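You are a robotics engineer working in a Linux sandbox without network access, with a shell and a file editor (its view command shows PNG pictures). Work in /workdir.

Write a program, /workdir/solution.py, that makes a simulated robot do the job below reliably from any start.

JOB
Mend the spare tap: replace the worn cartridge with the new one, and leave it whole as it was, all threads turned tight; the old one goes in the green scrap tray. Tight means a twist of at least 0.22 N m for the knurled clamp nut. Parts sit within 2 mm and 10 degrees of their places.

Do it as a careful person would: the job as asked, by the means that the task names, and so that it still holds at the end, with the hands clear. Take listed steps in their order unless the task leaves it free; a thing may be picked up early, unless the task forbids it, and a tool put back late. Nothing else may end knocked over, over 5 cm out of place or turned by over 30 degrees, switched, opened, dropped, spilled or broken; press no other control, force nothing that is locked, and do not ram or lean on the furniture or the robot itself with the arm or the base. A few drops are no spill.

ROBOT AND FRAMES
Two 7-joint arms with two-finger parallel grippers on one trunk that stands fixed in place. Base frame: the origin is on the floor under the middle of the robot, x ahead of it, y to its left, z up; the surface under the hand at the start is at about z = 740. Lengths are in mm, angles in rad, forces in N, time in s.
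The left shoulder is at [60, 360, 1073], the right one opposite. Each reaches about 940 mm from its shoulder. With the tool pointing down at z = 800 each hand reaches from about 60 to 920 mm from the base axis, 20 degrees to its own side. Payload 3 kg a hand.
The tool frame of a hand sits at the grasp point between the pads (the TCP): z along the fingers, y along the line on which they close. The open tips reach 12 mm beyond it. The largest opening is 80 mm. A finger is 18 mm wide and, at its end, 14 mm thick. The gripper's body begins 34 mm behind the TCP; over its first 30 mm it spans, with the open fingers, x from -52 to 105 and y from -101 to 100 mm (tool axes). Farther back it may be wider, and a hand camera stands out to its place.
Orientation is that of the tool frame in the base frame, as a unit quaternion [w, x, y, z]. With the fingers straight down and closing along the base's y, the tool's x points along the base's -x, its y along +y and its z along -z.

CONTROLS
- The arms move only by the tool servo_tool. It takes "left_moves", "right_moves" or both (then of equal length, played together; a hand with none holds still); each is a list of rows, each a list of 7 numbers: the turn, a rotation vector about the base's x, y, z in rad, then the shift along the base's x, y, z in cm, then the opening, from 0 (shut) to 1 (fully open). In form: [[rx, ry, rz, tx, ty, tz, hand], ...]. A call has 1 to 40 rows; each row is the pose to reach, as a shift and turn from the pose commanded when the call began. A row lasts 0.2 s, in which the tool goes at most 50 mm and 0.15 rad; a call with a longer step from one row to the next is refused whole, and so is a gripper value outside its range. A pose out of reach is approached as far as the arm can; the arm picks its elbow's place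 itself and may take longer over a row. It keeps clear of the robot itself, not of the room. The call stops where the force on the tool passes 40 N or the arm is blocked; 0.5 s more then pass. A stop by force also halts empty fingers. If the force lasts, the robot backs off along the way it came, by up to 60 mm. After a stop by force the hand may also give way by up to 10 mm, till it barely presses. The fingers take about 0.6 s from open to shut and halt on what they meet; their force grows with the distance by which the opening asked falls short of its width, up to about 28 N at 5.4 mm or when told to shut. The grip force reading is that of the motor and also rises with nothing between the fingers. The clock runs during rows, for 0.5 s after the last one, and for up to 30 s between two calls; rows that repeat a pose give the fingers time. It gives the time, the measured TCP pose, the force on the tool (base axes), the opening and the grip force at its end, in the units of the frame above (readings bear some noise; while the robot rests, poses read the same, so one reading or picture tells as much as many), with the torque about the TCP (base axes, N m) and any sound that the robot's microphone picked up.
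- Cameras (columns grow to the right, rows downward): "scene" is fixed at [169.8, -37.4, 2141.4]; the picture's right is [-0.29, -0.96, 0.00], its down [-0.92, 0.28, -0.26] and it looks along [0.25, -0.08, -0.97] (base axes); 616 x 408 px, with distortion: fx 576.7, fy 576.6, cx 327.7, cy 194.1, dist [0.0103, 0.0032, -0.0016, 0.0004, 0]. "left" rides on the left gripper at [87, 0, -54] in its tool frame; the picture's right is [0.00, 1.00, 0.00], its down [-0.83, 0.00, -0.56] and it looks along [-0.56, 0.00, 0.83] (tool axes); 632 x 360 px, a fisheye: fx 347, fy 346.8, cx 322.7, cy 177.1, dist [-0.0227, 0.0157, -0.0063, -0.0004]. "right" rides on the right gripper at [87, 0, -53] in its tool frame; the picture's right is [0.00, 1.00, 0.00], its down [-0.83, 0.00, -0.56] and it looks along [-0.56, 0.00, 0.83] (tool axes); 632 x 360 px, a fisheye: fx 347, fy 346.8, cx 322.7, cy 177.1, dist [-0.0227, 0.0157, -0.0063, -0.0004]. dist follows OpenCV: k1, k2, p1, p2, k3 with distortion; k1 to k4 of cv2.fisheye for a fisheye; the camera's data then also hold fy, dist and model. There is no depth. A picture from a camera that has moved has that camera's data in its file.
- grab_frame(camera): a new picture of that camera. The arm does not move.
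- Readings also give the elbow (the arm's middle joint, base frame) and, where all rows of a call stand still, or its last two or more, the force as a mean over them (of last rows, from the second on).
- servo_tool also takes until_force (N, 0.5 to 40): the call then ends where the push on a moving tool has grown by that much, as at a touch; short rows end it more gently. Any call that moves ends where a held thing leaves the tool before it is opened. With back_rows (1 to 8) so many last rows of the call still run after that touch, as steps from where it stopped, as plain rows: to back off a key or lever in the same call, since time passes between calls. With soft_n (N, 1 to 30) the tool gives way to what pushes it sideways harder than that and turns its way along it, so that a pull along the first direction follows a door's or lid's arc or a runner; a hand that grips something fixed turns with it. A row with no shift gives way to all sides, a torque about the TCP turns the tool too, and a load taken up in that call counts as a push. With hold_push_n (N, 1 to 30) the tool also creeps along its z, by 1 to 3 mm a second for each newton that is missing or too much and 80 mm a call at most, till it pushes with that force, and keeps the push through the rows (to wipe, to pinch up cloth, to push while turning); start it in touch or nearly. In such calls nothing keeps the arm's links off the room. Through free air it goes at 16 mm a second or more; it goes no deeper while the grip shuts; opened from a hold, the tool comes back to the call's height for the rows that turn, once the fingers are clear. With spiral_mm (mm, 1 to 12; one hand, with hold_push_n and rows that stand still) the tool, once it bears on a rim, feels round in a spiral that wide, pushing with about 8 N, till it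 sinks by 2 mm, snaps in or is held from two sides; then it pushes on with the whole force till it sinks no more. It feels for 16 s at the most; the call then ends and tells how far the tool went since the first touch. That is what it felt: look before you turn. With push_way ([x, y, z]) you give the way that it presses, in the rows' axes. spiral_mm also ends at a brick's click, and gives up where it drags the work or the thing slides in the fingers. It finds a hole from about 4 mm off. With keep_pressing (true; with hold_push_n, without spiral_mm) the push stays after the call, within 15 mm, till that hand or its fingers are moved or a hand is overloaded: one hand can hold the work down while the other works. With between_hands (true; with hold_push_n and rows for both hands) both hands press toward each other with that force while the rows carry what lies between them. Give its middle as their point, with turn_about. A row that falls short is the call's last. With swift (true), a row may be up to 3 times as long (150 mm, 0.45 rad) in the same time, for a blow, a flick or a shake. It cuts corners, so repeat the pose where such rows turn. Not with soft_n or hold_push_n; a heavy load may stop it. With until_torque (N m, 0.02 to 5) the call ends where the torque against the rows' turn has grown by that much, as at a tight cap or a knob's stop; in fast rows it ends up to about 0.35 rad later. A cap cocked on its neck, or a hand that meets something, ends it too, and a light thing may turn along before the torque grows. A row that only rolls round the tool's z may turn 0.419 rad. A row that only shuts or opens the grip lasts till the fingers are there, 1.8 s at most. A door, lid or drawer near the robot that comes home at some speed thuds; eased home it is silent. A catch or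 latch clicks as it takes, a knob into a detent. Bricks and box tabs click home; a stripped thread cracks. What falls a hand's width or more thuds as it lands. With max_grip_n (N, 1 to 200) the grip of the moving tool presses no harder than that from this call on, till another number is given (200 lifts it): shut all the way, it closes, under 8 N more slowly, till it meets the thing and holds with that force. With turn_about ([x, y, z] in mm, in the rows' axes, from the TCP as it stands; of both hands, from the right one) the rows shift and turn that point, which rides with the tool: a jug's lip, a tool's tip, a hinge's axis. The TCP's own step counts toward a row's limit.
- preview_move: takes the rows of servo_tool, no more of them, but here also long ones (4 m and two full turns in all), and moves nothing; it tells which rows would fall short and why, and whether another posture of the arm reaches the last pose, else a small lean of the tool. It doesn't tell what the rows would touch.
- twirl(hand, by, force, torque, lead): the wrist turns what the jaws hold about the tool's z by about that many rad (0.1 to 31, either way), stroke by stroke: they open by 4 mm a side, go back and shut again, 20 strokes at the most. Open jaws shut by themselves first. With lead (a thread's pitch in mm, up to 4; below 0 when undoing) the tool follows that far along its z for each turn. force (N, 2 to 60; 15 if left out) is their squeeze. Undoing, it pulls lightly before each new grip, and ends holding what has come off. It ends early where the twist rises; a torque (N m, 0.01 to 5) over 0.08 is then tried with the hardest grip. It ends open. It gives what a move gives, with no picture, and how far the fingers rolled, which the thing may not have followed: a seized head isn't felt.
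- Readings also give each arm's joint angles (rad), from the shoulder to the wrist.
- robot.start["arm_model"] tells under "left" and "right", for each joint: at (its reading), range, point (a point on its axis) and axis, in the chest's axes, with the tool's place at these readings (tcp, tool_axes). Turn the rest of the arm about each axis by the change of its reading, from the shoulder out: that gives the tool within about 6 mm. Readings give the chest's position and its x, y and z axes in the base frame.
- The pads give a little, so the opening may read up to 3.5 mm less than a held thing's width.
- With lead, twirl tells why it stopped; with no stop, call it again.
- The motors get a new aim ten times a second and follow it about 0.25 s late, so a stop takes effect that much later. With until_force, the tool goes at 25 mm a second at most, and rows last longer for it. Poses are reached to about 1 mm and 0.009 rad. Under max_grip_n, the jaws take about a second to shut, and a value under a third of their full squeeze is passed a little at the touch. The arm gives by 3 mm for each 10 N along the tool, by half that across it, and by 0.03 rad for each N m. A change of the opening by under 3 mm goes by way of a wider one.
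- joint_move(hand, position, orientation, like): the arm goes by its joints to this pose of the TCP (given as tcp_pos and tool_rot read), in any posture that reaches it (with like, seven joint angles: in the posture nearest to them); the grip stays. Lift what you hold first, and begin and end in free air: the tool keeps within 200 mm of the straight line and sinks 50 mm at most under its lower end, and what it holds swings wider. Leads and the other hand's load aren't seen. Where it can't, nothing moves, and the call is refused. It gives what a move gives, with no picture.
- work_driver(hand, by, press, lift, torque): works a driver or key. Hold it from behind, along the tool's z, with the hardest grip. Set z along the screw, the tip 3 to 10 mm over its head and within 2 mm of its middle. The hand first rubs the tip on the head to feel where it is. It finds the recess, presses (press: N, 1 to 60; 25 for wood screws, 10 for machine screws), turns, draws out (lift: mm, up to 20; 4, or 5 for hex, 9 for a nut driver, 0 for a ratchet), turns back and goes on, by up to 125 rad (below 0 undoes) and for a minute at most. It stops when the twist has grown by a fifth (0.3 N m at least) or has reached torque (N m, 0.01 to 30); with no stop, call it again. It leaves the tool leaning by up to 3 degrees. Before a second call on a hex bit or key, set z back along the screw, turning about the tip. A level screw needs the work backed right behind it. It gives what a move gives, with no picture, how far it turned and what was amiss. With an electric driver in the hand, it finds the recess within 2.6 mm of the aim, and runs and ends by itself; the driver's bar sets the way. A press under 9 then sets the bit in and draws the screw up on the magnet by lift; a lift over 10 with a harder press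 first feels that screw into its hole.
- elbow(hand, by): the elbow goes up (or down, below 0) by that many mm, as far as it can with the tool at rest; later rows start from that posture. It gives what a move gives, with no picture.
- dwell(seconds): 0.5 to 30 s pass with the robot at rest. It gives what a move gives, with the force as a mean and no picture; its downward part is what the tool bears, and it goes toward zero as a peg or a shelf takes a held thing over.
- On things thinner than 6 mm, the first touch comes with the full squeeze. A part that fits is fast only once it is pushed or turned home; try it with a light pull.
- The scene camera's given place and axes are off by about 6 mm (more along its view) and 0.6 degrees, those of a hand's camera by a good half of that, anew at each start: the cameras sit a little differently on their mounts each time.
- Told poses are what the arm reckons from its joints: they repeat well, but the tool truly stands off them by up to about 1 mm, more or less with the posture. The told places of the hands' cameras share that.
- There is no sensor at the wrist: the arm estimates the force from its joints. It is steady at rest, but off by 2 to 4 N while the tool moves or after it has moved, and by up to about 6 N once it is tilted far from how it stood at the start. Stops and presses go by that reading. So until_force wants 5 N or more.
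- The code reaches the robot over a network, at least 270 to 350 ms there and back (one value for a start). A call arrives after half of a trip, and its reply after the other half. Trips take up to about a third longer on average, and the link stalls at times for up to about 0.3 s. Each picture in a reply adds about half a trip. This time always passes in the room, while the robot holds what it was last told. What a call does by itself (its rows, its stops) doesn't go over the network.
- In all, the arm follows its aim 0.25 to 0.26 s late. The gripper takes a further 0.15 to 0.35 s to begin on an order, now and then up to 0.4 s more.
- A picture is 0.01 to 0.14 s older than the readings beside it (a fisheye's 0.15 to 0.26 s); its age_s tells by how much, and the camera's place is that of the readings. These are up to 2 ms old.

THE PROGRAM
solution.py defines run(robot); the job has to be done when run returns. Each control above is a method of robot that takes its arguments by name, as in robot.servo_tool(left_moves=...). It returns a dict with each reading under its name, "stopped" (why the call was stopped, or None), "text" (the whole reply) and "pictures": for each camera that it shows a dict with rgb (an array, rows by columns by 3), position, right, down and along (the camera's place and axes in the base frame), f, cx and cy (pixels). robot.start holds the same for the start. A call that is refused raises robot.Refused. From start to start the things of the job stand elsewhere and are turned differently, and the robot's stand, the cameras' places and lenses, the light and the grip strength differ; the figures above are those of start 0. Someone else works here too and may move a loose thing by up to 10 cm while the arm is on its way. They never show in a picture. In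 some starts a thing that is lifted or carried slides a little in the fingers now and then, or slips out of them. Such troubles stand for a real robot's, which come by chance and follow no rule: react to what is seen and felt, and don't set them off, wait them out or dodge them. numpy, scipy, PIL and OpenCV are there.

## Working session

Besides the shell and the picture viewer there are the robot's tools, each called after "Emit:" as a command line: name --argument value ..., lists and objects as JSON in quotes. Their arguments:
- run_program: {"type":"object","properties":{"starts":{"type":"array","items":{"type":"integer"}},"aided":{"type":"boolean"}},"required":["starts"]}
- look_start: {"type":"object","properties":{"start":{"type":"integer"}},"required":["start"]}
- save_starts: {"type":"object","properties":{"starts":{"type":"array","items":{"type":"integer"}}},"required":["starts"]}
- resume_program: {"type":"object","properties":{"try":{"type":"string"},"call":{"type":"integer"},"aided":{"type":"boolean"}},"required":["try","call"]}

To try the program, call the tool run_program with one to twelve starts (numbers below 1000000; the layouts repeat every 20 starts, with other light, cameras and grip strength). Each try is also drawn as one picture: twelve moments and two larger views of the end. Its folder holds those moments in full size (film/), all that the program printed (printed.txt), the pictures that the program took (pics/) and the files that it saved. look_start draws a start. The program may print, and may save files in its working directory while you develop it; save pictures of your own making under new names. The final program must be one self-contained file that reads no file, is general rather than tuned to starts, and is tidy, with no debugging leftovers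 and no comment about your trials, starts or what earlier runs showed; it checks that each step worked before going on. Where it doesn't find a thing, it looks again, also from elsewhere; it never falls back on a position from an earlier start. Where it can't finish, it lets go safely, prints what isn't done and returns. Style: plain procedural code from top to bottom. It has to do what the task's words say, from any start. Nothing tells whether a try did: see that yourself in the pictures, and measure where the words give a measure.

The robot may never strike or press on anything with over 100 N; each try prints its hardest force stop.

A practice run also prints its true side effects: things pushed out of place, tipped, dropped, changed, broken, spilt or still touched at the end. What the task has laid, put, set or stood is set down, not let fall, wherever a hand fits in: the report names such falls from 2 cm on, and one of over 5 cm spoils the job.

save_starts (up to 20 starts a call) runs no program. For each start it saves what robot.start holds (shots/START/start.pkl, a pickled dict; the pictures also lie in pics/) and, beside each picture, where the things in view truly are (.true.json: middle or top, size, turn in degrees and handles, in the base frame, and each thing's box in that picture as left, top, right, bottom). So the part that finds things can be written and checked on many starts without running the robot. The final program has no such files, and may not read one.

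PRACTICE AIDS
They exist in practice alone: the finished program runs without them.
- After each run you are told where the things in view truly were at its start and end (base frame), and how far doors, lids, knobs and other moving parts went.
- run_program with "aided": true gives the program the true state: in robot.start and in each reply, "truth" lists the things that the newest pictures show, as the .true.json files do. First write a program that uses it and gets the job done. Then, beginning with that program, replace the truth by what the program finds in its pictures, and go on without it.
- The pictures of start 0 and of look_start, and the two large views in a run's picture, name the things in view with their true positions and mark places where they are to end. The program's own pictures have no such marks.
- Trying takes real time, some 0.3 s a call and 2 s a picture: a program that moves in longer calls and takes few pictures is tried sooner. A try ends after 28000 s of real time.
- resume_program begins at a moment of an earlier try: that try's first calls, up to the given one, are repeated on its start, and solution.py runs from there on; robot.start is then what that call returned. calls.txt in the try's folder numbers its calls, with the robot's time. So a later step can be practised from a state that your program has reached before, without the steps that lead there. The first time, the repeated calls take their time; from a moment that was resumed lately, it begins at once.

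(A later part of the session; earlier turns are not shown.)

```bash
cd /workdir; cat src/70_job.py
```

```text
# ---------------------------------------------------------------- looking

SURE, CLEAR = 0.33, 0.47
STEM_TOP = TABLE + 167.6
PITCH = 1.5
THREAD = 3 * PITCH
CAMERA = np.array([87.0, 0.0, -53.0])


def view_of(spot, yaw, length):
    """The hand pose from which the camera looks at a spot from that far."""
    hand = hand_pose((0, 0, 0), yaw)
    return shifted(hand, spot - apply(hand, CAMERA + length * np.array([-0.56, 0, 0.83])))


def near_tap(point, reach):
    return "body" in state["at"] and np.linalg.norm(point[:2] - state["at"]["body"][:2, 3]) < reach


def best_of(finds):
    return max(finds, key=lambda find: find[0])


def survey_bench(name):
    """Find the tap, calibrate the camera on it, and chart the bench with the tray and the new cartridge."""
    state.update(dict.fromkeys(CHARTS, np.full(MAP_SIZE, 999.0)), mount=np.eye(4), at={})
    shots, score = [], 0.0
    for place in ((450, -270, 1120), (480, 0, 1120), (400, -200, 1150), (520, -250, 1100)):
        if score < 0.3:
            move(hand_pose(place, 0, -15))
            shots.append(take_shot())
        if score < 0.3 and len(shots) > 1:
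            learn_wood(shots)
            score, tap = best_of(search(name, [shot], colour_seeds(name, [shot], [100], 3), "standing")
                                 for shot in shots)
    if score < 0.3:
        raise Trouble("the tap was not found")
    count = len(shots)
    for yaw, height in ((-50, 260), (20, 215), (100, 250), (165, 215)):
        move(hand_pose(tap[:3, 3] + height * UP, yaw))
        shots.append(take_shot())
    for used in (count, count + 1, count + 4):
        tap = fit(tap_shapes(), tap, shots[:used], [], STANDING, (10, 8, 6, 4, 3, 2, 1.5, 1),
                  mount_freedom=(4, 4, 6, 0.006, 0.006, 0.006))
    if min(quality(name, tap, [shot]) for shot in shots[count:]) < SURE:
        raise Setback("it was not made out from all sides")
    state["at"][name] = tap
    state["turning_place"] = tap[:2, 3] + (-50, 60)
    for other, height in (("tray", 4), ("new", 28)):
        score, T = search(other, shots[:count], colour_seeds(other, shots[:count], [height], 4), "standing")
        if score > 0.3:
            state["at"][other] = T
    map_bench(shots)
    locate("tray")
    locate("new")
    return True


def is_seated(name, T, proud):
    """Whether a part at T sits on its seat, or at most so far above it."""
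    off = inverse(state["at"]["body"] @ SEAT[name]) @ T
    return (np.hypot(*off[:2, 3]) < 2.5 and -2.5 < off[2, 3] < 1.8 + proud and tilt_of(off) < 6
            and (name != "lever" or abs(yaw_of(off)) < 10))


def close_shots(spot, lengths):
    """Two pictures of a spot from different sides."""
    covers, obstacles, shots = scene(state["held"]), obstacles_now(), []
    views = [dict(cost=posture_cost(hand) + length / 15, hand=hand) for yaw in range(-60, 166, 15)
             for length in lengths for hand in [view_of(spot, yaw, length)]
             if load_points(hand)[:, 2].min(initial=np.inf) > TABLE + 90]
    around = spot + lattice([-12, 12], [-12, 12], [0, 12])

    def more_cost(view):
        covered = hidden(covers, around, apply(view["hand"], CAMERA)).mean()
        return 3 * crowding(way_down(view["hand"]), 80, obstacles) + 40 * covered

    for _ in range(2):
        best = cheapest(views, more_cost)
        if best:
            travel(best["hand"])
            shots.append(take_shot())
            views = [view for view in views if abs(hand_yaw(view["hand"]) - hand_yaw(best["hand"])) > 70]
    return shots


def examine(name, spot):
    """Look at a spot from close by, for the thing's likeliest pose around there and its quality."""
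    shots = close_shots(spot, (200, 240, 290, 350) if name in SEAT else (330, 380))
    if not shots:
        return 0.0, None
    seeds = [seed for seed in colour_seeds(name, shots, [100] if name == "body" else [12, 45], 4)
             if np.linalg.norm((seed - spot)[:2]) < 130]
    if name not in SEAT:
        return search(name, shots, [spot] + seeds, "standing")
    on_seat = fit(SHAPES[name], state["at"]["body"] @ SEAT[name], shots, scene(), ANYHOW, (4, 3, 2, 1.5, 1))
    score, T = best_of([(quality(name, on_seat, shots), on_seat), search(name, shots, [spot] + seeds, "resting")])
    if score < 0.55:
        seeds = [spot, spot + 30 * UP] if spot[2] > TABLE + 90 else [seed + 15 * UP for seed in [spot] + seeds[:1]]
        leaning_score, leaning = search(name, shots, seeds, "leaning")
        score, T = best_of([(score, T), (leaning_score - 0.04, leaning)])
    if name == "lever":  # on its side, it looks much the same either way round
        rolled = fit(SHAPES[name], T @ pose((0, 0, 16.8), about("x", 180)), shots, scene(), ANYHOW, (4, 3, 2, 1.5, 1))
        score, T = best_of([(score, T), (quality(name, rolled, shots) - 0.01, rolled)])
    return score, T


def likely_spots(name):
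    """Spots where a missing thing may be: where it was last, on the tap, and what one overview after another shows."""
    if name in state["last_seen"]:
        last = state["last_seen"][name]
        spots = [middle_of(name, last)]
        if name in SEAT:
            below = np.array([*spots[0][:2], floor_at(spots[0]) + 12])
            spots = [middle_of(name, state["at"]["body"] @ SEAT[name]), below]
        yield from spots if near_tap(last[:3, 3], 20) else spots[::-1]
    shots = []
    for x, y, yaw in ((-20, -110, 0), (-20, 140, 0), (60, -40, 160), (50, -130, 90), (50, 60, -70), (-60, 0, 20)):
        travel(hand_pose((*state["turning_place"] + (x, y), 1100), yaw, -15))
        shots = shots[-2:] + [take_shot()]
        seeds = colour_seeds(name, shots, [100] if name == "body" else [12, 45], 5)
        finds = [search(name, shots, [seed], "resting" if name in SEAT else "standing") for seed in seeds]
        yield from [middle_of(name, T) for score, T in sorted(finds, key=lambda find: -find[0])[:2] if score > 0.22]


def locate(name):
    """See to it that a thing's place is known. The search ends at a clear find, or else takes the best one."""
    if is_known(name):
        return
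    if name != "body":
        locate("body")
    if not state["held"]:
        state["opening"] = 1.0
    finds, tried = [(0.0, None)], []
    for spot in likely_spots(name):
        possible = (name == "body" or near_tap(spot, 480)) and on_map("to_tall", spot) > -10
        if possible and all(np.linalg.norm(spot - other) > 25 for other in tried):
            tried.append(spot)
            finds.append(examine(name, spot))
        if best_of(finds)[0] > CLEAR - 0.08 * (name == "old") - 0.01 * len(tried):
            break
    score, T = best_of(finds)
    if score < SURE:
        raise Trouble(f"the {name} was not found")
    if name == "ring" and T[2, 2] < 0:
        T = T @ pose((0, 0, 9), about("x", 180))
    if name in SEAT and is_seated(name, T, THREAD * (name == "nut")):
        state["stack"].append(name)
    else:
        state["at"][name] = T


def confirm(name, shot):
    """Correct a thing's place by a picture from close by, and tell whether it is about where it was."""
    before = state["at"][name]
    fits = [fit(shapes_of(name), before @ pose(turn=about("z", yaw)), [shot], scene(name), STANDING)
            for yaw in ((0, 30, -30) if name in ("old", "new") else (0,))]
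    score, T = best_of((quality(name, T, [shot]), T) for T in fits)
    if score < SURE - 0.06 * (apart(before, T) < 4):
        forget(name)
        locate(name)
        return False
    state["at"][name] = T
    return apart(before, T) < 6


def check_grasp(shot):
    """See how the held part sits in the fingers, and tell whether that is about as was thought."""
    name, hand, before = state["held"], state["hand"], pose_of(state["held"])
    span = np.arange(-10, 10.1, 1.0)
    finds = [(quality(name, before, [shot]) + 0.05, before)]
    for sideways in ([0], span):
        shifts = lattice(sideways, [0], span) @ hand[:3, :3].T
        freedom = (5 if len(sideways) > 1 else 1e-3, 1e-3, 5, 1e-5, 0.2, 0.2 if name == "lever" else 1e-5)
        for pitch in (0, 12, -12, 25, -25):
            T = hand @ pose(turn=about("y", pitch)) @ state["grasp"]
            T = shifted(T, shifts[rough_match(SHAPES[name], T, shifts, [shot], []).argmax()])
            T = fit(SHAPES[name], T, [shot], [], freedom, (3, 2, 1.5, 1), hand[:3, :3])
            finds.append((quality(name, T, [shot]) - 0.004 * apart(before, T) - 0.1 * (len(sideways) > 1), T))
    score, T = best_of(finds)
    if score < SURE - 0.05 or apart(before, T) < 2:
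        return True
    state["grasp"] = inverse(hand) @ T
    return apart(before, T) < 4


def check_groove(shot):
    """Dark stripes on the new cartridge mark the ends of its groove: see whether one faces the camera."""
    T = pose_of("new")
    camera = apply(inverse(T), camera_of(shot)[:3, 3])
    facing = 90 * round(np.degrees(np.arctan2(camera[1], camera[0])) / 90)
    angles = np.radians(facing + np.arange(-36, 37, 1.5))
    spots = np.array([[(17.2 * np.cos(angle), 17.2 * np.sin(angle), z) for angle in angles] for z in range(17, 31, 2)])
    tints = sample(shot["tints"], project(shot, apply(T, spots))).mean(0)
    blue = tints[:, 0] + tints[:, 2]
    striped = np.median(blue) - blue[14:-14].min() > 0.3
    if striped == (facing % 180 == 0):
        state["grasp"] = state["grasp"] @ pose(turn=about("z", 90))


# ---------------------------------------------------------------- handling parts

TIGHT = 0.22
NUT_GRIP = 34.0
STROKE = (-55.0, 145.0)  # the hand's yaws between which it turns the nut

# The height above the bench at which each part, coming down, first meets the tap.
ENTRY = {"old": 120.0, "new": 120.0, "ring": 137.0, "nut": 120.0, "dome": 136.0, "lever": 167.6}


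def touch(target, step=10.0, force=7.0):
    """Go to a hand pose, but stop at a touch; tell by how much the hand stayed short of it."""
    move(target, step, until_force=force)
    return np.linalg.norm(target[:3, 3] - state["hand"][:3, 3])


def let_go(spare=SPARE_OPENING):
    """Open the fingers and draw them back."""
    state["held"] = None
    set_fingers(state["width"] + spare)
    move(backed(state["hand"], 50), 15.0)


def lift_clear(back=0):
    """Gently draw the held part back by so much, or else lift it off the tap; tell whether it came."""
    top = TABLE + 135 if state["held"] in ("old", "new") else STEM_TOP
    height = max(top + 15 - load_points(state["hand"])[:, 2].min(), 15)
    return touch(backed(state["hand"], back) if back else raised(state["hand"], height), 5.0, 12.0) < 5


def push(shift, pressing):
    """Shift the hand slowly, pressing down or not; tell whether it was held up."""
    if not pressing:
        return touch(shifted(state["hand"], shift), 5.0, 15.0) > np.linalg.norm(shift) / 2
    rows = [row()] * 5 + [row(shift=share * shift) for share in np.linspace(0, 1, int(np.linalg.norm(shift) / 6) + 1)]
    return bool(servo(rows, hold_push_n=4, push_way=[0, 0, -1]))


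def nudge(name):
    """Push a part into the open with the shut fingers."""
    plan = plan_nudge(name)
    if not plan:
        raise Trouble("there is no room to grip it")
    state["opening"] = 0.0
    travel(backed(plan["hand"], 70), plan["hand"], shifted(plan["hand"], plan["shift"]))
    before = pose_of(name)
    if confirm(name, take_shot()):
        hand = shifted(plan["hand"], (middle_of(name, pose_of(name)) - middle_of(name, before)) * [1, 1, 0])
        blocked = touch(backed(hand, 6)) > 3
        if not blocked:
            touch(hand, 2.0, 5.0)
            blocked = push(plan["shift"], plan["on_top"])
        move(backed(state["hand"], 70), 15.0)
        forget(name)
        locate(name)
        if blocked or np.linalg.norm(middle_of(name, pose_of(name)) - middle_of(name, before)) < 6:
            raise mishap(plan["hand"], "it does not let itself be pushed")


def make_room(name):
    """Clear the way to a part that cannot be gripped: take up a neighbour, or else push the part itself."""
    T = pose_of(name)
    for other in SEAT:
        if other != name and other in state["at"] and np.linalg.norm((pose_of(other) - T)[:2, 3]) < 180:
            if plan_grasp(name, T, 3, other) and plan_grasp(other, pose_of(other), 3):
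                return pick(other)
    if name in state["stack"]:
        raise Trouble("there is no room to grip it")
    nudge(name)


def pick(name):
    """Take a part, off the tap or from wherever it lies."""
    if state["held"]:
        spots = free_spots(state["held"])
        set_down(state["held"], [(cost + max(0.0, 170 - np.linalg.norm(spot[:2] - pose_of(name)[:2, 3])), spot)
                                 for cost, spot in spots])
    for part in SEAT:
        locate(part)
    for _ in range(5):
        seated, before = name in state["stack"], pose_of(name)
        plan = plan_grasp(name, before, 0) or not seated and plan_grasp(name, before, 3)
        if not plan:
            make_room(name)
            raise Setback("there was no room to grip it")
        opening = min(80.0, plan["opening"])
        state["opening"] = opening / 80
        travel(backed(plan["hand"], plan["back"]), plan["hand"])
        if confirm("body" if seated else name, take_shot()):
            break
    else:
        raise Setback("it does not stay in one place")
    T = pose_of(name)
    hand = T @ inverse(before) @ plan["hand"]
    blocked = touch(hand) > 4
    if not blocked:
        set_fingers(0)
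    if blocked or not -4.5 < state["width"] - plan["width"] < 2:
        set_fingers(opening)
        move(backed(hand, plan["back"]), 15.0)
        forget(name)
        raise mishap(hand, "the fingers did not get hold of it")
    if plan["rank"]:  # should it lie like this again, another grip gets its turn
        state["mishaps"].append(hand)
    grasp = inverse(hand) @ T
    grasp[[0, 2], 3] += (inverse(state["hand"]) @ hand)[[0, 2], 3]
    if seated and name == "nut":
        unscrew(opening)
    forget(name)
    state.update(held=name, grasp=grasp, fitting=plan["rank"] == 0)
    if not lift_clear(0 if near_tap(T[:3, 3], 25) else plan["back"]):
        forget(name)
        let_go()
        raise Setback("it sticks")
    shot = take_shot()
    check_grasp(shot)
    if name == "new" and state["fitting"]:
        check_groove(shot)


def turn_nut(yaw, rise):
    """Turn the gripped nut by one stroke. If that meets with force, the tap may have shifted."""
    if roll_to(yaw, rise):
        let_go()
        forget("body")
        raise Setback("it jams")


def unscrew(opening):
    """Turn the gripped nut stroke by stroke until a light pull lifts it off its thread."""
    rise = PITCH * (STROKE[1] - STROKE[0]) / 360
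    bottom = state["hand"][:3, 3]
    for stroke in range(14):
        top = bottom + min(stroke * rise, THREAD) * UP
        if touch(hand_pose(top + 7 * UP, hand_yaw(state["hand"])), 2.0) < 1.5:
            return
        set_fingers(opening)
        roll_to(STROKE[0])
        move(hand_pose(top, STROKE[0]))
        set_fingers(0)
        turn_nut(STROKE[1], rise)
    let_go()
    raise Trouble("it does not come off its thread")


def set_down(name, spots):
    """Set the held part down on one of the spots."""
    plan = plan_rest(name, spots)
    if not plan:
        raise Trouble("there is no room to set it down")
    travel(raised(plan["hand"], 35), plan["hand"])
    shot = take_shot()
    if not check_grasp(shot):
        raise Setback("it slid in the fingers")
    if floor_at(plan["settled"][:3, 3]) > TABLE and not confirm("tray", shot):
        raise Setback("the tray was moved")
    if touch(raised(plan["hand"], 8), force=6.0) < 2:
        touch(raised(plan["hand"], 0 if plan["fall"] else -6), 2.0, 5.0)
    if state["hand"][2, 3] - plan["hand"][2, 3] > 18:
        move(raised(state["hand"], 60), 15.0)
        raise mishap(plan["hand"], "something is in the way")
    state["at"][name] = plan["settled"]
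    let_go(SPARE_OPENING if hand_lean(state["hand"]) < 10 else 8)
    if plan["rank"] == 1:
        confirm(name, take_shot())
    else:
        forget(name)


def plan_seat(name):
    """The hand pose at which the held part is home, or the nut on top of its thread."""
    seats = [dict(cost=posture_cost(hand), hand=hand) for hand in seat_hands(name, state["grasp"])]
    if not seats:
        raise Setback("it is askew in the fingers")
    seat = cheapest(seats, lambda option: min(crowding([option["hand"]], 80, []), RANK)) or seats[0]
    return raised(seat["hand"], THREAD * (name == "nut"))


def put_on(name):
    """Slide the held part onto its seat, let go, and see that it sits there."""
    bottom = SEAT[name][2, 3] + THREAD * (name == "nut")
    top = 135 if name == "new" else STEM_TOP - TABLE
    travel(raised(plan_seat(name), top + 15 - bottom))
    shot = take_shot()
    if not check_grasp(shot):
        raise Setback("it slid in the fingers")
    if not confirm("body", shot):
        raise Setback("the tap was moved")
    seat = plan_seat(name)
    travel(raised(seat, top + 10 - bottom))
    if touch(raised(seat, ENTRY[name] + 4 - bottom), force=6.0) < 2:
        touch(raised(seat, -5), 2.0, 6.0)
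    short, before = state["hand"][2, 3] - seat[2, 3], np.inf
    while 1.5 < short < before - 1:
        servo([row()] * 5, hold_push_n=8, spiral_mm=4, push_way=[0, 0, -1])
        short, before = state["hand"][2, 3] - seat[2, 3], short
    if short > 2.5:
        state["fitting"] = False
        lift_clear()
        raise Setback(f"it stays {short:.0f} mm short of its seat")
    state["stack"].append(name)
    let_go()
    check_seat(name, THREAD * (name == "nut"))


def check_seat(name, proud):
    """See that the part on top of the tap sits there, at most so far above its seat."""
    shot = take_shot()
    confirm("body", shot)
    seat = pose_of(name)
    forget(name)
    freedom = (0.1, 0.1, 5, 0.01, 0.02, 0.05 if name == "lever" else 1e-5)
    T = fit(SHAPES[name], raised(seat, proud), [shot], scene(), freedom)
    if quality(name, T, [shot]) < SURE or not is_seated(name, T, proud):
        raise Setback("it does not sit right")
    state["stack"].append(name)


def reach_round_nut(place):
    """Wind the open hand back to the start of a stroke, with the nut between the fingers."""
    roll_to(STROKE[1])
    if touch(hand_pose(place, STROKE[1])) > 3:
        raise Setback("the fingers do not get round it")


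def twist_in_turning():
    """Turn the hand on in short steps, and tell the mean twist against that in N m."""
    twists = []
    for _ in range(6):
        servo([row((0, 0, -0.065 * count)) for count in range(1, 5)])
        twists.append(state["twist"])
    return np.mean(twists[1:])


def tighten():
    """Run the nut down its thread and turn it until it is tight. The pads slip before the thread could strip."""
    _, height, width, back, _ = GRIPS["nut"][0]
    place, turns = apply(pose_of("nut"), (0, 0, height + back)), (STROKE[1] - STROKE[0]) / 360
    state["opening"] = (width + SPARE_OPENING) / 80
    travel(hand_pose(place + 50 * UP, STROKE[1]))
    for stroke in range(5):
        reach_round_nut(place + (THREAD - stroke * turns * PITCH) * UP)
        set_fingers(0, force=NUT_GRIP)
        turn_nut(STROKE[0], -turns * PITCH - 0.8)
        set_fingers(width + SPARE_OPENING)
    for _ in range(6):
        reach_round_nut(place)
        take_in(state["robot"].twirl(hand="right", by=3.0, force=NUT_GRIP, torque=TIGHT + 0.1, lead=PITCH))
        reach_round_nut(place)
        idle = twist_in_turning()
        set_fingers(0, force=NUT_GRIP)
        twist = twist_in_turning() - idle
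        set_fingers(width + SPARE_OPENING)
        if twist >= TIGHT:
            break
    move(raised(state["hand"], 50), 15.0)
    check_seat("nut", 0.0)
    print(f"The clamp nut holds a twist of {twist:.2f} N m.")
    return twist >= TIGHT


# ---------------------------------------------------------------- the job

def stands_on_bench(name):
    T = state["at"][name]
    return tilt_of(T) < 8 and T[2, 3] < TABLE + 8


def lies_in_tray(name):
    skin = apply(inverse(state["at"]["tray"]) @ state["at"][name], SKINS[name])
    return np.abs(skin[:, :2]).max() < 57 and skin[:, 2].min() < 12


def take_off(name):
    locate("body")
    locate(name)
    if name in state["at"] and stands_on_bench(name):
        return True
    if state["held"] != name:
        pick(name)
    set_down(name, free_spots(name))
    return False


def scrap(name):
    for needed in ("body", name, "tray"):
        locate(needed)
    if name in state["at"] and lies_in_tray(name):
        return True
    if state["held"] != name:
        pick(name)
    set_down(name, tray_spots() + [(cost + RANK, spot) for cost, spot in free_spots(name)])
    return False


def put_back(name):
    locate("body")
    locate(name)
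    if name in state["stack"]:
        return name != "nut" or tighten()
    if state["held"] != name:
        pick(name)
    if state["fitting"] and seat_hands(name, state["grasp"]):
        put_on(name)
    else:
        set_down(name, free_spots(name))
    return False


def check_tray(name):
    """Look once more whether the worn cartridge is in the tray."""
    if name in state["at"] and "tray" in state["at"]:
        shots = close_shots(middle_of(name, state["at"][name]), (200, 240, 290))
        if all(quality(name, state["at"][name], [shot]) < SURE - 0.05 for shot in shots):
            forget("tray")
            forget(name)
    return scrap(name)


def persist(step, name):
    """Work at a step until it tells that it is done."""
    for _ in range(24):
        try:
            if step(name):
                return
        except (Setback, state["robot"].Refused) as setback:
            print(f"{name}: {setback}")
    raise Trouble("it did not work in many tries")


def empty_hand(name):
    if state["held"]:
        locate("body")
        set_down(name, free_spots(name))
    return True


def withdraw():
    """Set down what is still held, and lift the open hand clear."""
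    try:
        persist(empty_hand, state["held"])
    except Trouble:
        print(f"There is no place for the {state['held']}; it is lowered where it is.")
        state["held"] = None
        touch(raised(state["hand"], TABLE + 12 - state["hand"][2, 3]), force=6.0)
    set_fingers(min(80.0, state["width"] + SPARE_OPENING))
    move(raised(state["hand"], max(0.0, 1080 - state["hand"][2, 3])))


STEPS = [(survey_bench, "body", "find the tap, the tray and the new cartridge"),
         (take_off, "lever", "take off the lever"),
         (take_off, "dome", "take off the dome"),
         (take_off, "nut", "unscrew the clamp nut"),
         (take_off, "ring", "take off the thrust ring"),
         (scrap, "old", "put the worn cartridge in the tray"),
         (put_back, "new", "put in the new cartridge"),
         (put_back, "ring", "put back the thrust ring"),
         (put_back, "nut", "screw the clamp nut tight"),
         (put_back, "dome", "put back the dome"),
         (put_back, "lever", "put back the lever"),
         (check_tray, "old", "see that the worn cartridge is still in the tray")]


def run(robot):
    state.update(robot=robot, mount=np.eye(4), at={}, last_seen={}, mishaps=[], bumped=False, held=None,
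                 opening=1.0, stack=["old", "ring", "nut", "dome", "lever"], arm=robot.start["arm_model"]["right"],
                 chest=pose(robot.start["chest position"], np.transpose(robot.start["chest axes"])))
    take_in(robot.start)
    park_left_arm()
    for number, (step, name, words) in enumerate(STEPS):
        try:
            persist(step, name)
        except Trouble as trouble:
            print(f"Could not {words}: {trouble}.")
            print("Not done:", "; ".join(words for _, _, words in STEPS[number:]))
            break
    else:
        print("The tap is mended.")
    withdraw()
```

```bash
cd /workdir; cat src/50_arm.py; cat dev/hook.py; cat dev/brief.sh
```

```text
# ---------------------------------------------------------------- the arm

DOWN = np.diag([-1.0, 1.0, -1.0])
ELBOW_ROOM = 140.0


def hand_pose(position, yaw=0.0, pitch=0.0):
    """Fingers down. At yaw 0 the camera is on the robot's side; pitch tips the fingers away from it."""
    return pose(position, about("z", yaw) @ about("y", -pitch) @ DOWN)


def hand_yaw(hand):
    return wrap(yaw_of(hand[:3, :3] @ DOWN) - 45) + 45


def hand_lean(hand):
    return 180 - tilt_of(hand)


def raised(hand, height):
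    return shifted(hand, height * UP)


def backed(hand, length):
    return hand @ pose((0, 0, -length))


def between(start, end, step):
    """Hand poses along a straight way, turning only through the wrist's free range."""
    yaws = [hand_yaw(start), hand_yaw(end)]
    leans = [Rotation.from_matrix(swing(-UP, hand[:3, 2])).as_rotvec() for hand in (start, end)]
    shift = end[:3, 3] - start[:3, 3]
    turn = np.radians(abs(yaws[1] - yaws[0])) + np.linalg.norm(leans[1] - leans[0])
    count = max(1, int(np.ceil(max(np.linalg.norm(shift) / step, turn / 0.14))))
    return [pose(start[:3, 3] + share * shift, rotation(leans[0] + share * (leans[1] - leans[0]))
                 @ about("z", yaws[0] + share * (yaws[1] - yaws[0])) @ DOWN)
            for share in np.arange(1, count + 1) / count]


def poses_along(route, step):
    return [hand for leg in zip(route, route[1:]) for hand in between(*leg, step)]


def forget(name):
    """Note that a thing is no longer where it was thought to be."""
    state["last_seen"][name] = pose_of(name)
    state["at"].pop(name, None)
    if name in state["stack"]:
        state["stack"].remove(name)
    if name == state["held"]:
        state["held"] = None


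def take_in(reply):
    """Keep the readings of a reply, and tell why the call was stopped, if it was."""
    w, x, y, z = reply["right_tool_rot"]
    state["hand"] = pose(reply["right_tcp_pos"], Rotation.from_quat([x, y, z, w]).as_matrix())
    state["width"], state["joints"] = reply["right_grip_width"], np.array(reply["right_joint angles"])
    state["twist"] = reply["right_torque"][2]
    stopped = reply.get("stopped") or ""
    if state["held"] and (state["width"] < 3 or "left the tool" in stopped):
        forget(state["held"])
        raise Setback("it slipped out of the fingers")
    return stopped


def row(turn=(0, 0, 0), shift=(0, 0, 0)):
    return [*map(float, turn), *(float(mm) / 10 for mm in shift), state["opening"]]


def row_to(hand):
    return row(turn_between(state["hand"], hand), hand[:3, 3] - state["hand"][:3, 3])


def servo(rows, **options):
    return take_in(state["robot"].servo_tool(right_moves=rows, **options))


def move(target, step=40.0, **options):
    """Go straight to a hand pose, by at most step mm a row."""
    for _ in range(8):
        way = between(state["hand"], target, step)
        rows = [row_to(hand) for hand in way[:21]]
        stopped = servo(rows + rows[-1:], **options)
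        if stopped or len(way) <= 21:
            return stopped
    return "the arm does not get there"


def roll_to(yaw, rise=0.0):
    """Turn the upright hand on the spot."""
    turn = np.radians(yaw - hand_yaw(state["hand"]))
    count = max(6, int(abs(turn) / 0.4) + 1)
    rows = [row(share * turn * -state["hand"][:3, 2], share * rise * UP) for share in np.arange(1, count + 1) / count]
    return servo(rows + rows[-1:])


def arm_axes(joints):
    """A point on each joint's axis, the axes' directions and the hand's pose, at these joint angles."""
    model, T, points, axes = state["arm"], state["chest"], [], []
    for angle, point, axis in zip(joints - model["at"], np.array(model["point"]), np.array(model["axis"])):
        points.append(apply(T, point))
        axes.append(T[:3, :3] @ axis)
        turn = rotation(angle * axis)
        T = T @ pose(point - turn @ point, turn)
    return np.array(points), np.array(axes), T @ pose(model["tcp"], np.transpose(model["tool_axes"]))


def follow(joints, hand, swivel=0.0):
    """The joint angles at a hand pose near by: the arm turns its joints the least, and swivels its elbow by so much."""
    for _ in range(3):
        points, axes, now = arm_axes(joints)
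        slopes = np.c_[np.cross(axes, now[:3, 3] - points) / 300, axes].T
        idle = np.linalg.svd(slopes)[2][-1]
        joints = joints + np.linalg.pinv(slopes, 1e-3) @ np.r_[(hand - now)[:3, 3] / 300, turn_between(now, hand)]
        joints, swivel = joints + swivel * idle * np.sign(idle[0] - idle[2]), 0.0
    return joints


def postures(joints, route):
    return list(itertools.accumulate(poses_along(route, 40), follow, initial=joints))


def strain(joints, route):
    """Above 0 where, along a route, the elbow nears the wall, the arm is stretched, the upper arm twists
    far or a joint nears its end; above 1 where the arm would not get through."""
    way, (low, high) = np.array(postures(joints, route)), np.transpose(state["arm"]["range"])
    room = on_map("to_tall", np.array([[250, arm_axes(posture)[0][3, 1]] for posture in way])).min()
    return max((ELBOW_ROOM - room) / 20, (0.8 - way[:, 3].min()) / 0.2, np.abs(way[:, 2]).max() - 1.0,
               1 + 10 * np.max([low - way, way - high]))


def plan_swivel(joints, route):
    """The postures through which to swivel the elbow before going along a route, and the strain that remains."""
    chains = [list(itertools.accumulate([step] * 8, lambda posture, by: follow(posture, route[0], by), initial=joints))
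              for step in (-0.35, 0.35)]
    choices = [(chain[1:count + 1], strain(chain[count], route)) for chain in chains for count in range(len(chain))]
    return min(choices, key=lambda choice: max(choice[1], -0.6) + 0.04 * len(choice[0]))


def swivel_to(joints):
    x, y, z, w = Rotation.from_matrix(state["hand"][:3, :3]).as_quat().tolist()
    try:
        take_in(state["robot"].joint_move(hand="right", position=state["hand"][:3, 3].tolist(),
                                          orientation=[w, x, y, z], like=joints.tolist()))
    except state["robot"].Refused:
        print("The elbow cannot be swivelled here.")


def in_reach(hand):
    route, home = [raised(hand, 150), backed(hand, 60), hand], np.array(state["arm"]["at"])
    joints = postures(home, [arm_axes(home)[2], route[0]])[-1]
    if strain(joints, route) > 1 and plan_swivel(joints, route)[1] > 1:
        return False
    rows = [row_to(step) for step in between(state["hand"], route[0], 80)[::-3][::-1] + route[1:]]
    return hand_lean(hand) < 10 or "every row is in reach" in state["robot"].preview_move(right_moves=rows)["text"]


def set_fingers(width, force=200):
    state["opening"] = float(np.clip(width / 80, 0, 1))
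    return servo([row()] * 2, max_grip_n=force)


def take_shot():
    picture = state["robot"].grab_frame(camera="right")["pictures"]["right"]
    return make_shot(picture, state["hand"], state["width"])


def park_left_arm():
    shift = np.array([400, 430, 1200]) - state["robot"].start["left_tcp_pos"]
    count = int(np.linalg.norm(shift) / 40) + 1
    rows = [[0, 0, 0, *map(float, shift * (i + 1) / count / 10), 1] for i in range(count)]
    take_in(state["robot"].servo_tool(left_moves=rows))



# ================= dev hooks
import pickle,time,traceback
LOG=[]
def log(*a): LOG.append(' '.join(str(x) for x in a))
np.set_printoptions(precision=1,suppress=True,linewidth=200)
NAMES=dict(lever='spare tap lever',dome='brass dome',nut='knurled clamp nut',ring='thrust ring',old='worn cartridge',new='new cartridge',tray='green scrap tray',body='spare tap body',leaflet='tap leaflet')
KN={};N=[];TAG=[''];CALLS=[0]
HALF=dict(old=39,new=39,ring=4.5,nut=13,dome=21.5,lever=12,tray=14,leaflet=0)
def true_pose(k,t):
    c=np.array(t['centre'],float)
    if k=='body':
        R=about('z',t['yaw']+90); return pose([*(c-R@[0,-38,0])[:2],740],R)
    if k=='lever':
        R=about('z',t['yaw']+90)@about('y',-t['tilt']); return pose(c-R@[-33.5,0,12],R)
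    R=about('z',t['yaw'])@about('y',t['tilt']); return pose(c-R@[0,0,HALF[k]],R)
def upd(r):
    for t in r.get('truth',[]):
        for k,n in NAMES.items():
            if t['name']==n and 'centre' in t: KN[k]=t
def TP(k): return true_pose(k,KN[k])
def st(k): t=KN.get(k); return 'TRUE %s(c=%s yaw %d tilt %d)'%(k,t['centre'],t['yaw'],t['tilt']) if t else ''
def cen(k,T): return apply(T,{'body':(0,-38,68),'lever':(-33.5,0,12)}.get(k,(0,0,HALF.get(k,0))))
def desc(T): return '%s yaw %.1f tilt %.1f'%(T[:3,3],yaw_of(T),tilt_of(T))
def cdesc(k,T): return 'c=%s yaw %.1f tilt %.1f'%(cen(k,T),yaw_of(T),tilt_of(T)) if T is not None else 'None'
_take_in=take_in
def take_in(r):
    upd(r); state['reply']=r; s=r.get('stopped')
    try: return _take_in(r)
    finally:
        H=state['hand']
        log('     t=%.0f %s y%.0f t%.0f F%s Tz%.2f w%.1f g%.0f q%s el=%d %s'%(r['clock'],H[:3,3],hand_yaw(H),180-tilt_of(H),r['right_force'],r['right_torque'][2],r['right_grip_width'],r['right_grasp_force'],np.array(r['right_joint angles']),r['right_elbow'][1],'STOP '+s.replace('the force on the tool changed by as much as was asked','TOUCH').replace(' (right hand)','').split('; the comm')[0][:110] if s else ''),r.get('sound') or '')
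def take_shot():
    r=state['robot'].grab_frame(camera='right'); upd(r); L=state['reply']
    N.append(dict(tag=TAG[0],held=state.get('held'),truth=dict(KN),tcp=L['right_tcp_pos'],rot=L['right_tool_rot'],width=L['right_grip_width'],pic=r['pictures']['right'],
      state=pickle.loads(pickle.dumps({k:v for k,v in state.items() if k not in('robot','reply','to_clutter','to_edge','to_tall')}))))
    if 'to_tall' in state: MAPS.update({k:state[k] for k in('to_clutter','to_edge','to_tall')})
    log('     shot',len(N)-1)
    return make_shot(r['pictures']['right'],state['hand'],state['width'])
MAPS={};DEPTH=[0]
QS=[]
_quality=quality
def quality(name,T,shots):
    q=_quality(name,T,shots); QS.append((q,name,T)); return q
def traced(fn):
    def f(*a,**k):
        name=next((x for x in a if isinstance(x,str)),state.get('held') or '')
        if fn.__name__ in('pick','set_down','put_on','tighten','unscrew','nudge','swivel_to'): TAG[0]=fn.__name__+' '+name; log('#',TAG[0])
        n=len(QS); t=time.process_time()
        DEPTH[0]+=fn.__name__ in('plan_rest','plan_nudge')
        try: r=fn(*a,**k); DEPTH[0]-=fn.__name__ in('plan_rest','plan_nudge')
        except (Setback,Trouble) as e: log('  !!',fn.__name__,name,e); raise
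        dt=time.process_time()-t
        if fn.__name__ in('confirm','check_grasp','check_seat','examine','search') and QS[n:]:
            mine=[x for x in QS[n:] if x[1]==name][:3 if fn.__name__=='confirm' else None]
            q,_,T=max(mine,key=lambda x:x[0]) if fn.__name__ not in('examine','search') else (r[0],0,r[1])
            log('  ',fn.__name__,name,a[-1] if fn.__name__=='search' else '%.2f'%r[0] if fn.__name__=='examine' else r,'q=%.2f'%q,cdesc(name,T),'| grasp '+desc(inverse(state['hand'])@T)+' was '+desc(state['grasp']) if fn.__name__=='check_grasp' else '',st(name),'%.1fs'%dt if dt>1 else '')
        if fn.__name__ in('plan_grasp','plan_rest','plan_nudge') and (fn.__name__!='plan_grasp' or not DEPTH[0]):
            log('  ',fn.__name__,name,r and 'cost %.1f hand %s y%.0f lean %.0f fall %.1f'%(r['cost'],r['hand'][:3,3],hand_yaw(r['hand']),hand_lean(r['hand']),r.get('fall',0))+(' shift %s top %s'%(r['shift'],r['on_top']) if 'shift' in r else ''),'%.1fs'%dt)
        return r
    return f
for _n in ('pick','set_down','put_on','tighten','unscrew','confirm','check_grasp','check_seat','examine','search','plan_grasp','plan_rest','plan_nudge','nudge','swivel_to','locate','check_groove'): globals()[_n]=traced(globals()[_n])
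CHECK={};RESUME=None;DROP=None;DROPS={}
def snap(): return pickle.dumps({k:v for k,v in state.items() if k not in('robot','reply','to_clutter','to_edge','to_tall')})
def dump(): pickle.dump(N,open('data.pkl','wb')); pickle.dump(MAPS,open('maps.pkl','wb')); pickle.dump(CHECK,open('check.pkl','wb')); open('log.txt','w').write('\n'.join(LOG)+'\n')
class Proxy:
    def __init__(s,r): s.r=r; s.start=r.start; s.Refused=r.Refused
    def __getattr__(s,k):
        def f(**a):
            CALLS[0]+=1
            if CALLS[0]>LIMIT[0]: raise RuntimeError('call limit')
            return getattr(s.r,k)(**a)
        return f
LIMIT=[2000]
_persist=persist
def persist(step,name):
    def one(name):
        i=[k for k,x in enumerate(ALLSTEPS) if x[0] is step and x[1]==name]
        if i: CHECK[CALLS[0]]=(i[0],snap(),pickle.dumps(DROPS)); log('@',CALLS[0],step.__name__,name)
        return step(name)
    return _persist(one,name)
ALLSTEPS=list(STEPS)
_move=move
def move(target,step=40.0,**o):
    name=state['held']
    if name and name in DROPS:
        L=np.linalg.norm(target[:3,3]-state['hand'][:3,3])*(2 if o else 1); DROPS[name]-=L
        if DROPS[name]<0:
            share=1+DROPS.pop(name)/L
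            way=between(state['hand'],target,step); k=min(int(share*len(way)),len(way)-1,30)
            rows=[row_to(h) for h in way[:k+2]]
            rows+=[list(rows[-1]) for _ in range(3)]
            for r in rows[k:]: r[6]=min(1.0,(state['width']+12)/80)
            log('  ** DROP',name,'at',way[k][:3,3])
            _take_in(state['robot'].servo_tool(right_moves=rows)); move_up=raised(state['hand'],0)
            state['opening']=rows[-1][6]; forget(name); raise Setback('injected drop')
    return _move(target,step,**o)
_run=run
def run(robot):
    global STEPS,RNG
    robot=Proxy(robot)
    RNG=np.random.default_rng(int(abs(robot.start['right_tcp_pos'][0]*10+robot.start['right_tcp_pos'][1]*1000)))
    if DROP:
        for k in DROP: DROPS[k]=RNG.uniform(30,550 if k in('old','new') else 1100)
    try:
        if RESUME:
            d='/workdir/runs/%s/'%RESUME[0]; i,st_,dr=pickle.load(open(d+'check.pkl','rb'))[RESUME[1]]
            CALLS[0]=RESUME[1]; LIMIT[0]+=RESUME[1]; MAPS.update(pickle.load(open(d+'maps.pkl','rb'))); MAPS.update({k:np.where(v<0,0.5-ndimage.distance_transform_edt(v<0),ndimage.distance_transform_edt(v>=0)-0.5)*MAP_CELL for k,v in MAPS.items()}); state.update(MAPS); state.update(pickle.loads(st_)); state['robot']=robot; state.setdefault('bumped',False); state.setdefault('arm',pickle.load(open('/workdir/shots/0/start.pkl','rb'))['arm_model']['right']); state.setdefault('chest',pose((0,0,1073)))
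            if not DROP: DROPS.update(pickle.loads(dr))
            take_in(robot.start)
            for step,name,words in STEPS[i:RESUME[2] if len(RESUME)>2 else None]: persist(step,name)
            print('done'); withdraw()
        else: _run(robot)
    except Exception: log(traceback.format_exc()); print(traceback.format_exc()[-300:])
    finally: dump()
#!/bin/bash
# brief.sh RUN : the notable lines of a log
grep -v "shot " /workdir/runs/$1/log.txt | awk '/^     t=/ { if ($0 ~ /STOP/ && $0 !~ /TOUCH|it sank|twist at/ || $0 ~ /crack/) {sub(/F\[.*STOP/,"STOP"); sub(/stopped in row/,"row"); print}; next } /^@/ {at=$2; next} /^   search/ {next} /check_grasp.* True/ {next} /confirm.* True|check_seat/ { if (match($0,/q=0\.[0-3][0-5]/)) print; next } /plan_/ { if ($0 !~ /cost [0-9]?[0-9]\.[0-9] /) print; next} /^#/ {next} /!!|\*\*/ {print $0 " (@" at ")"; next} {sub(/\| grasp.*TRUE/,"TRUE"); print}' | sed 's/  */ /g; s/\.0//g' | cut -c1-${2:-170}
```

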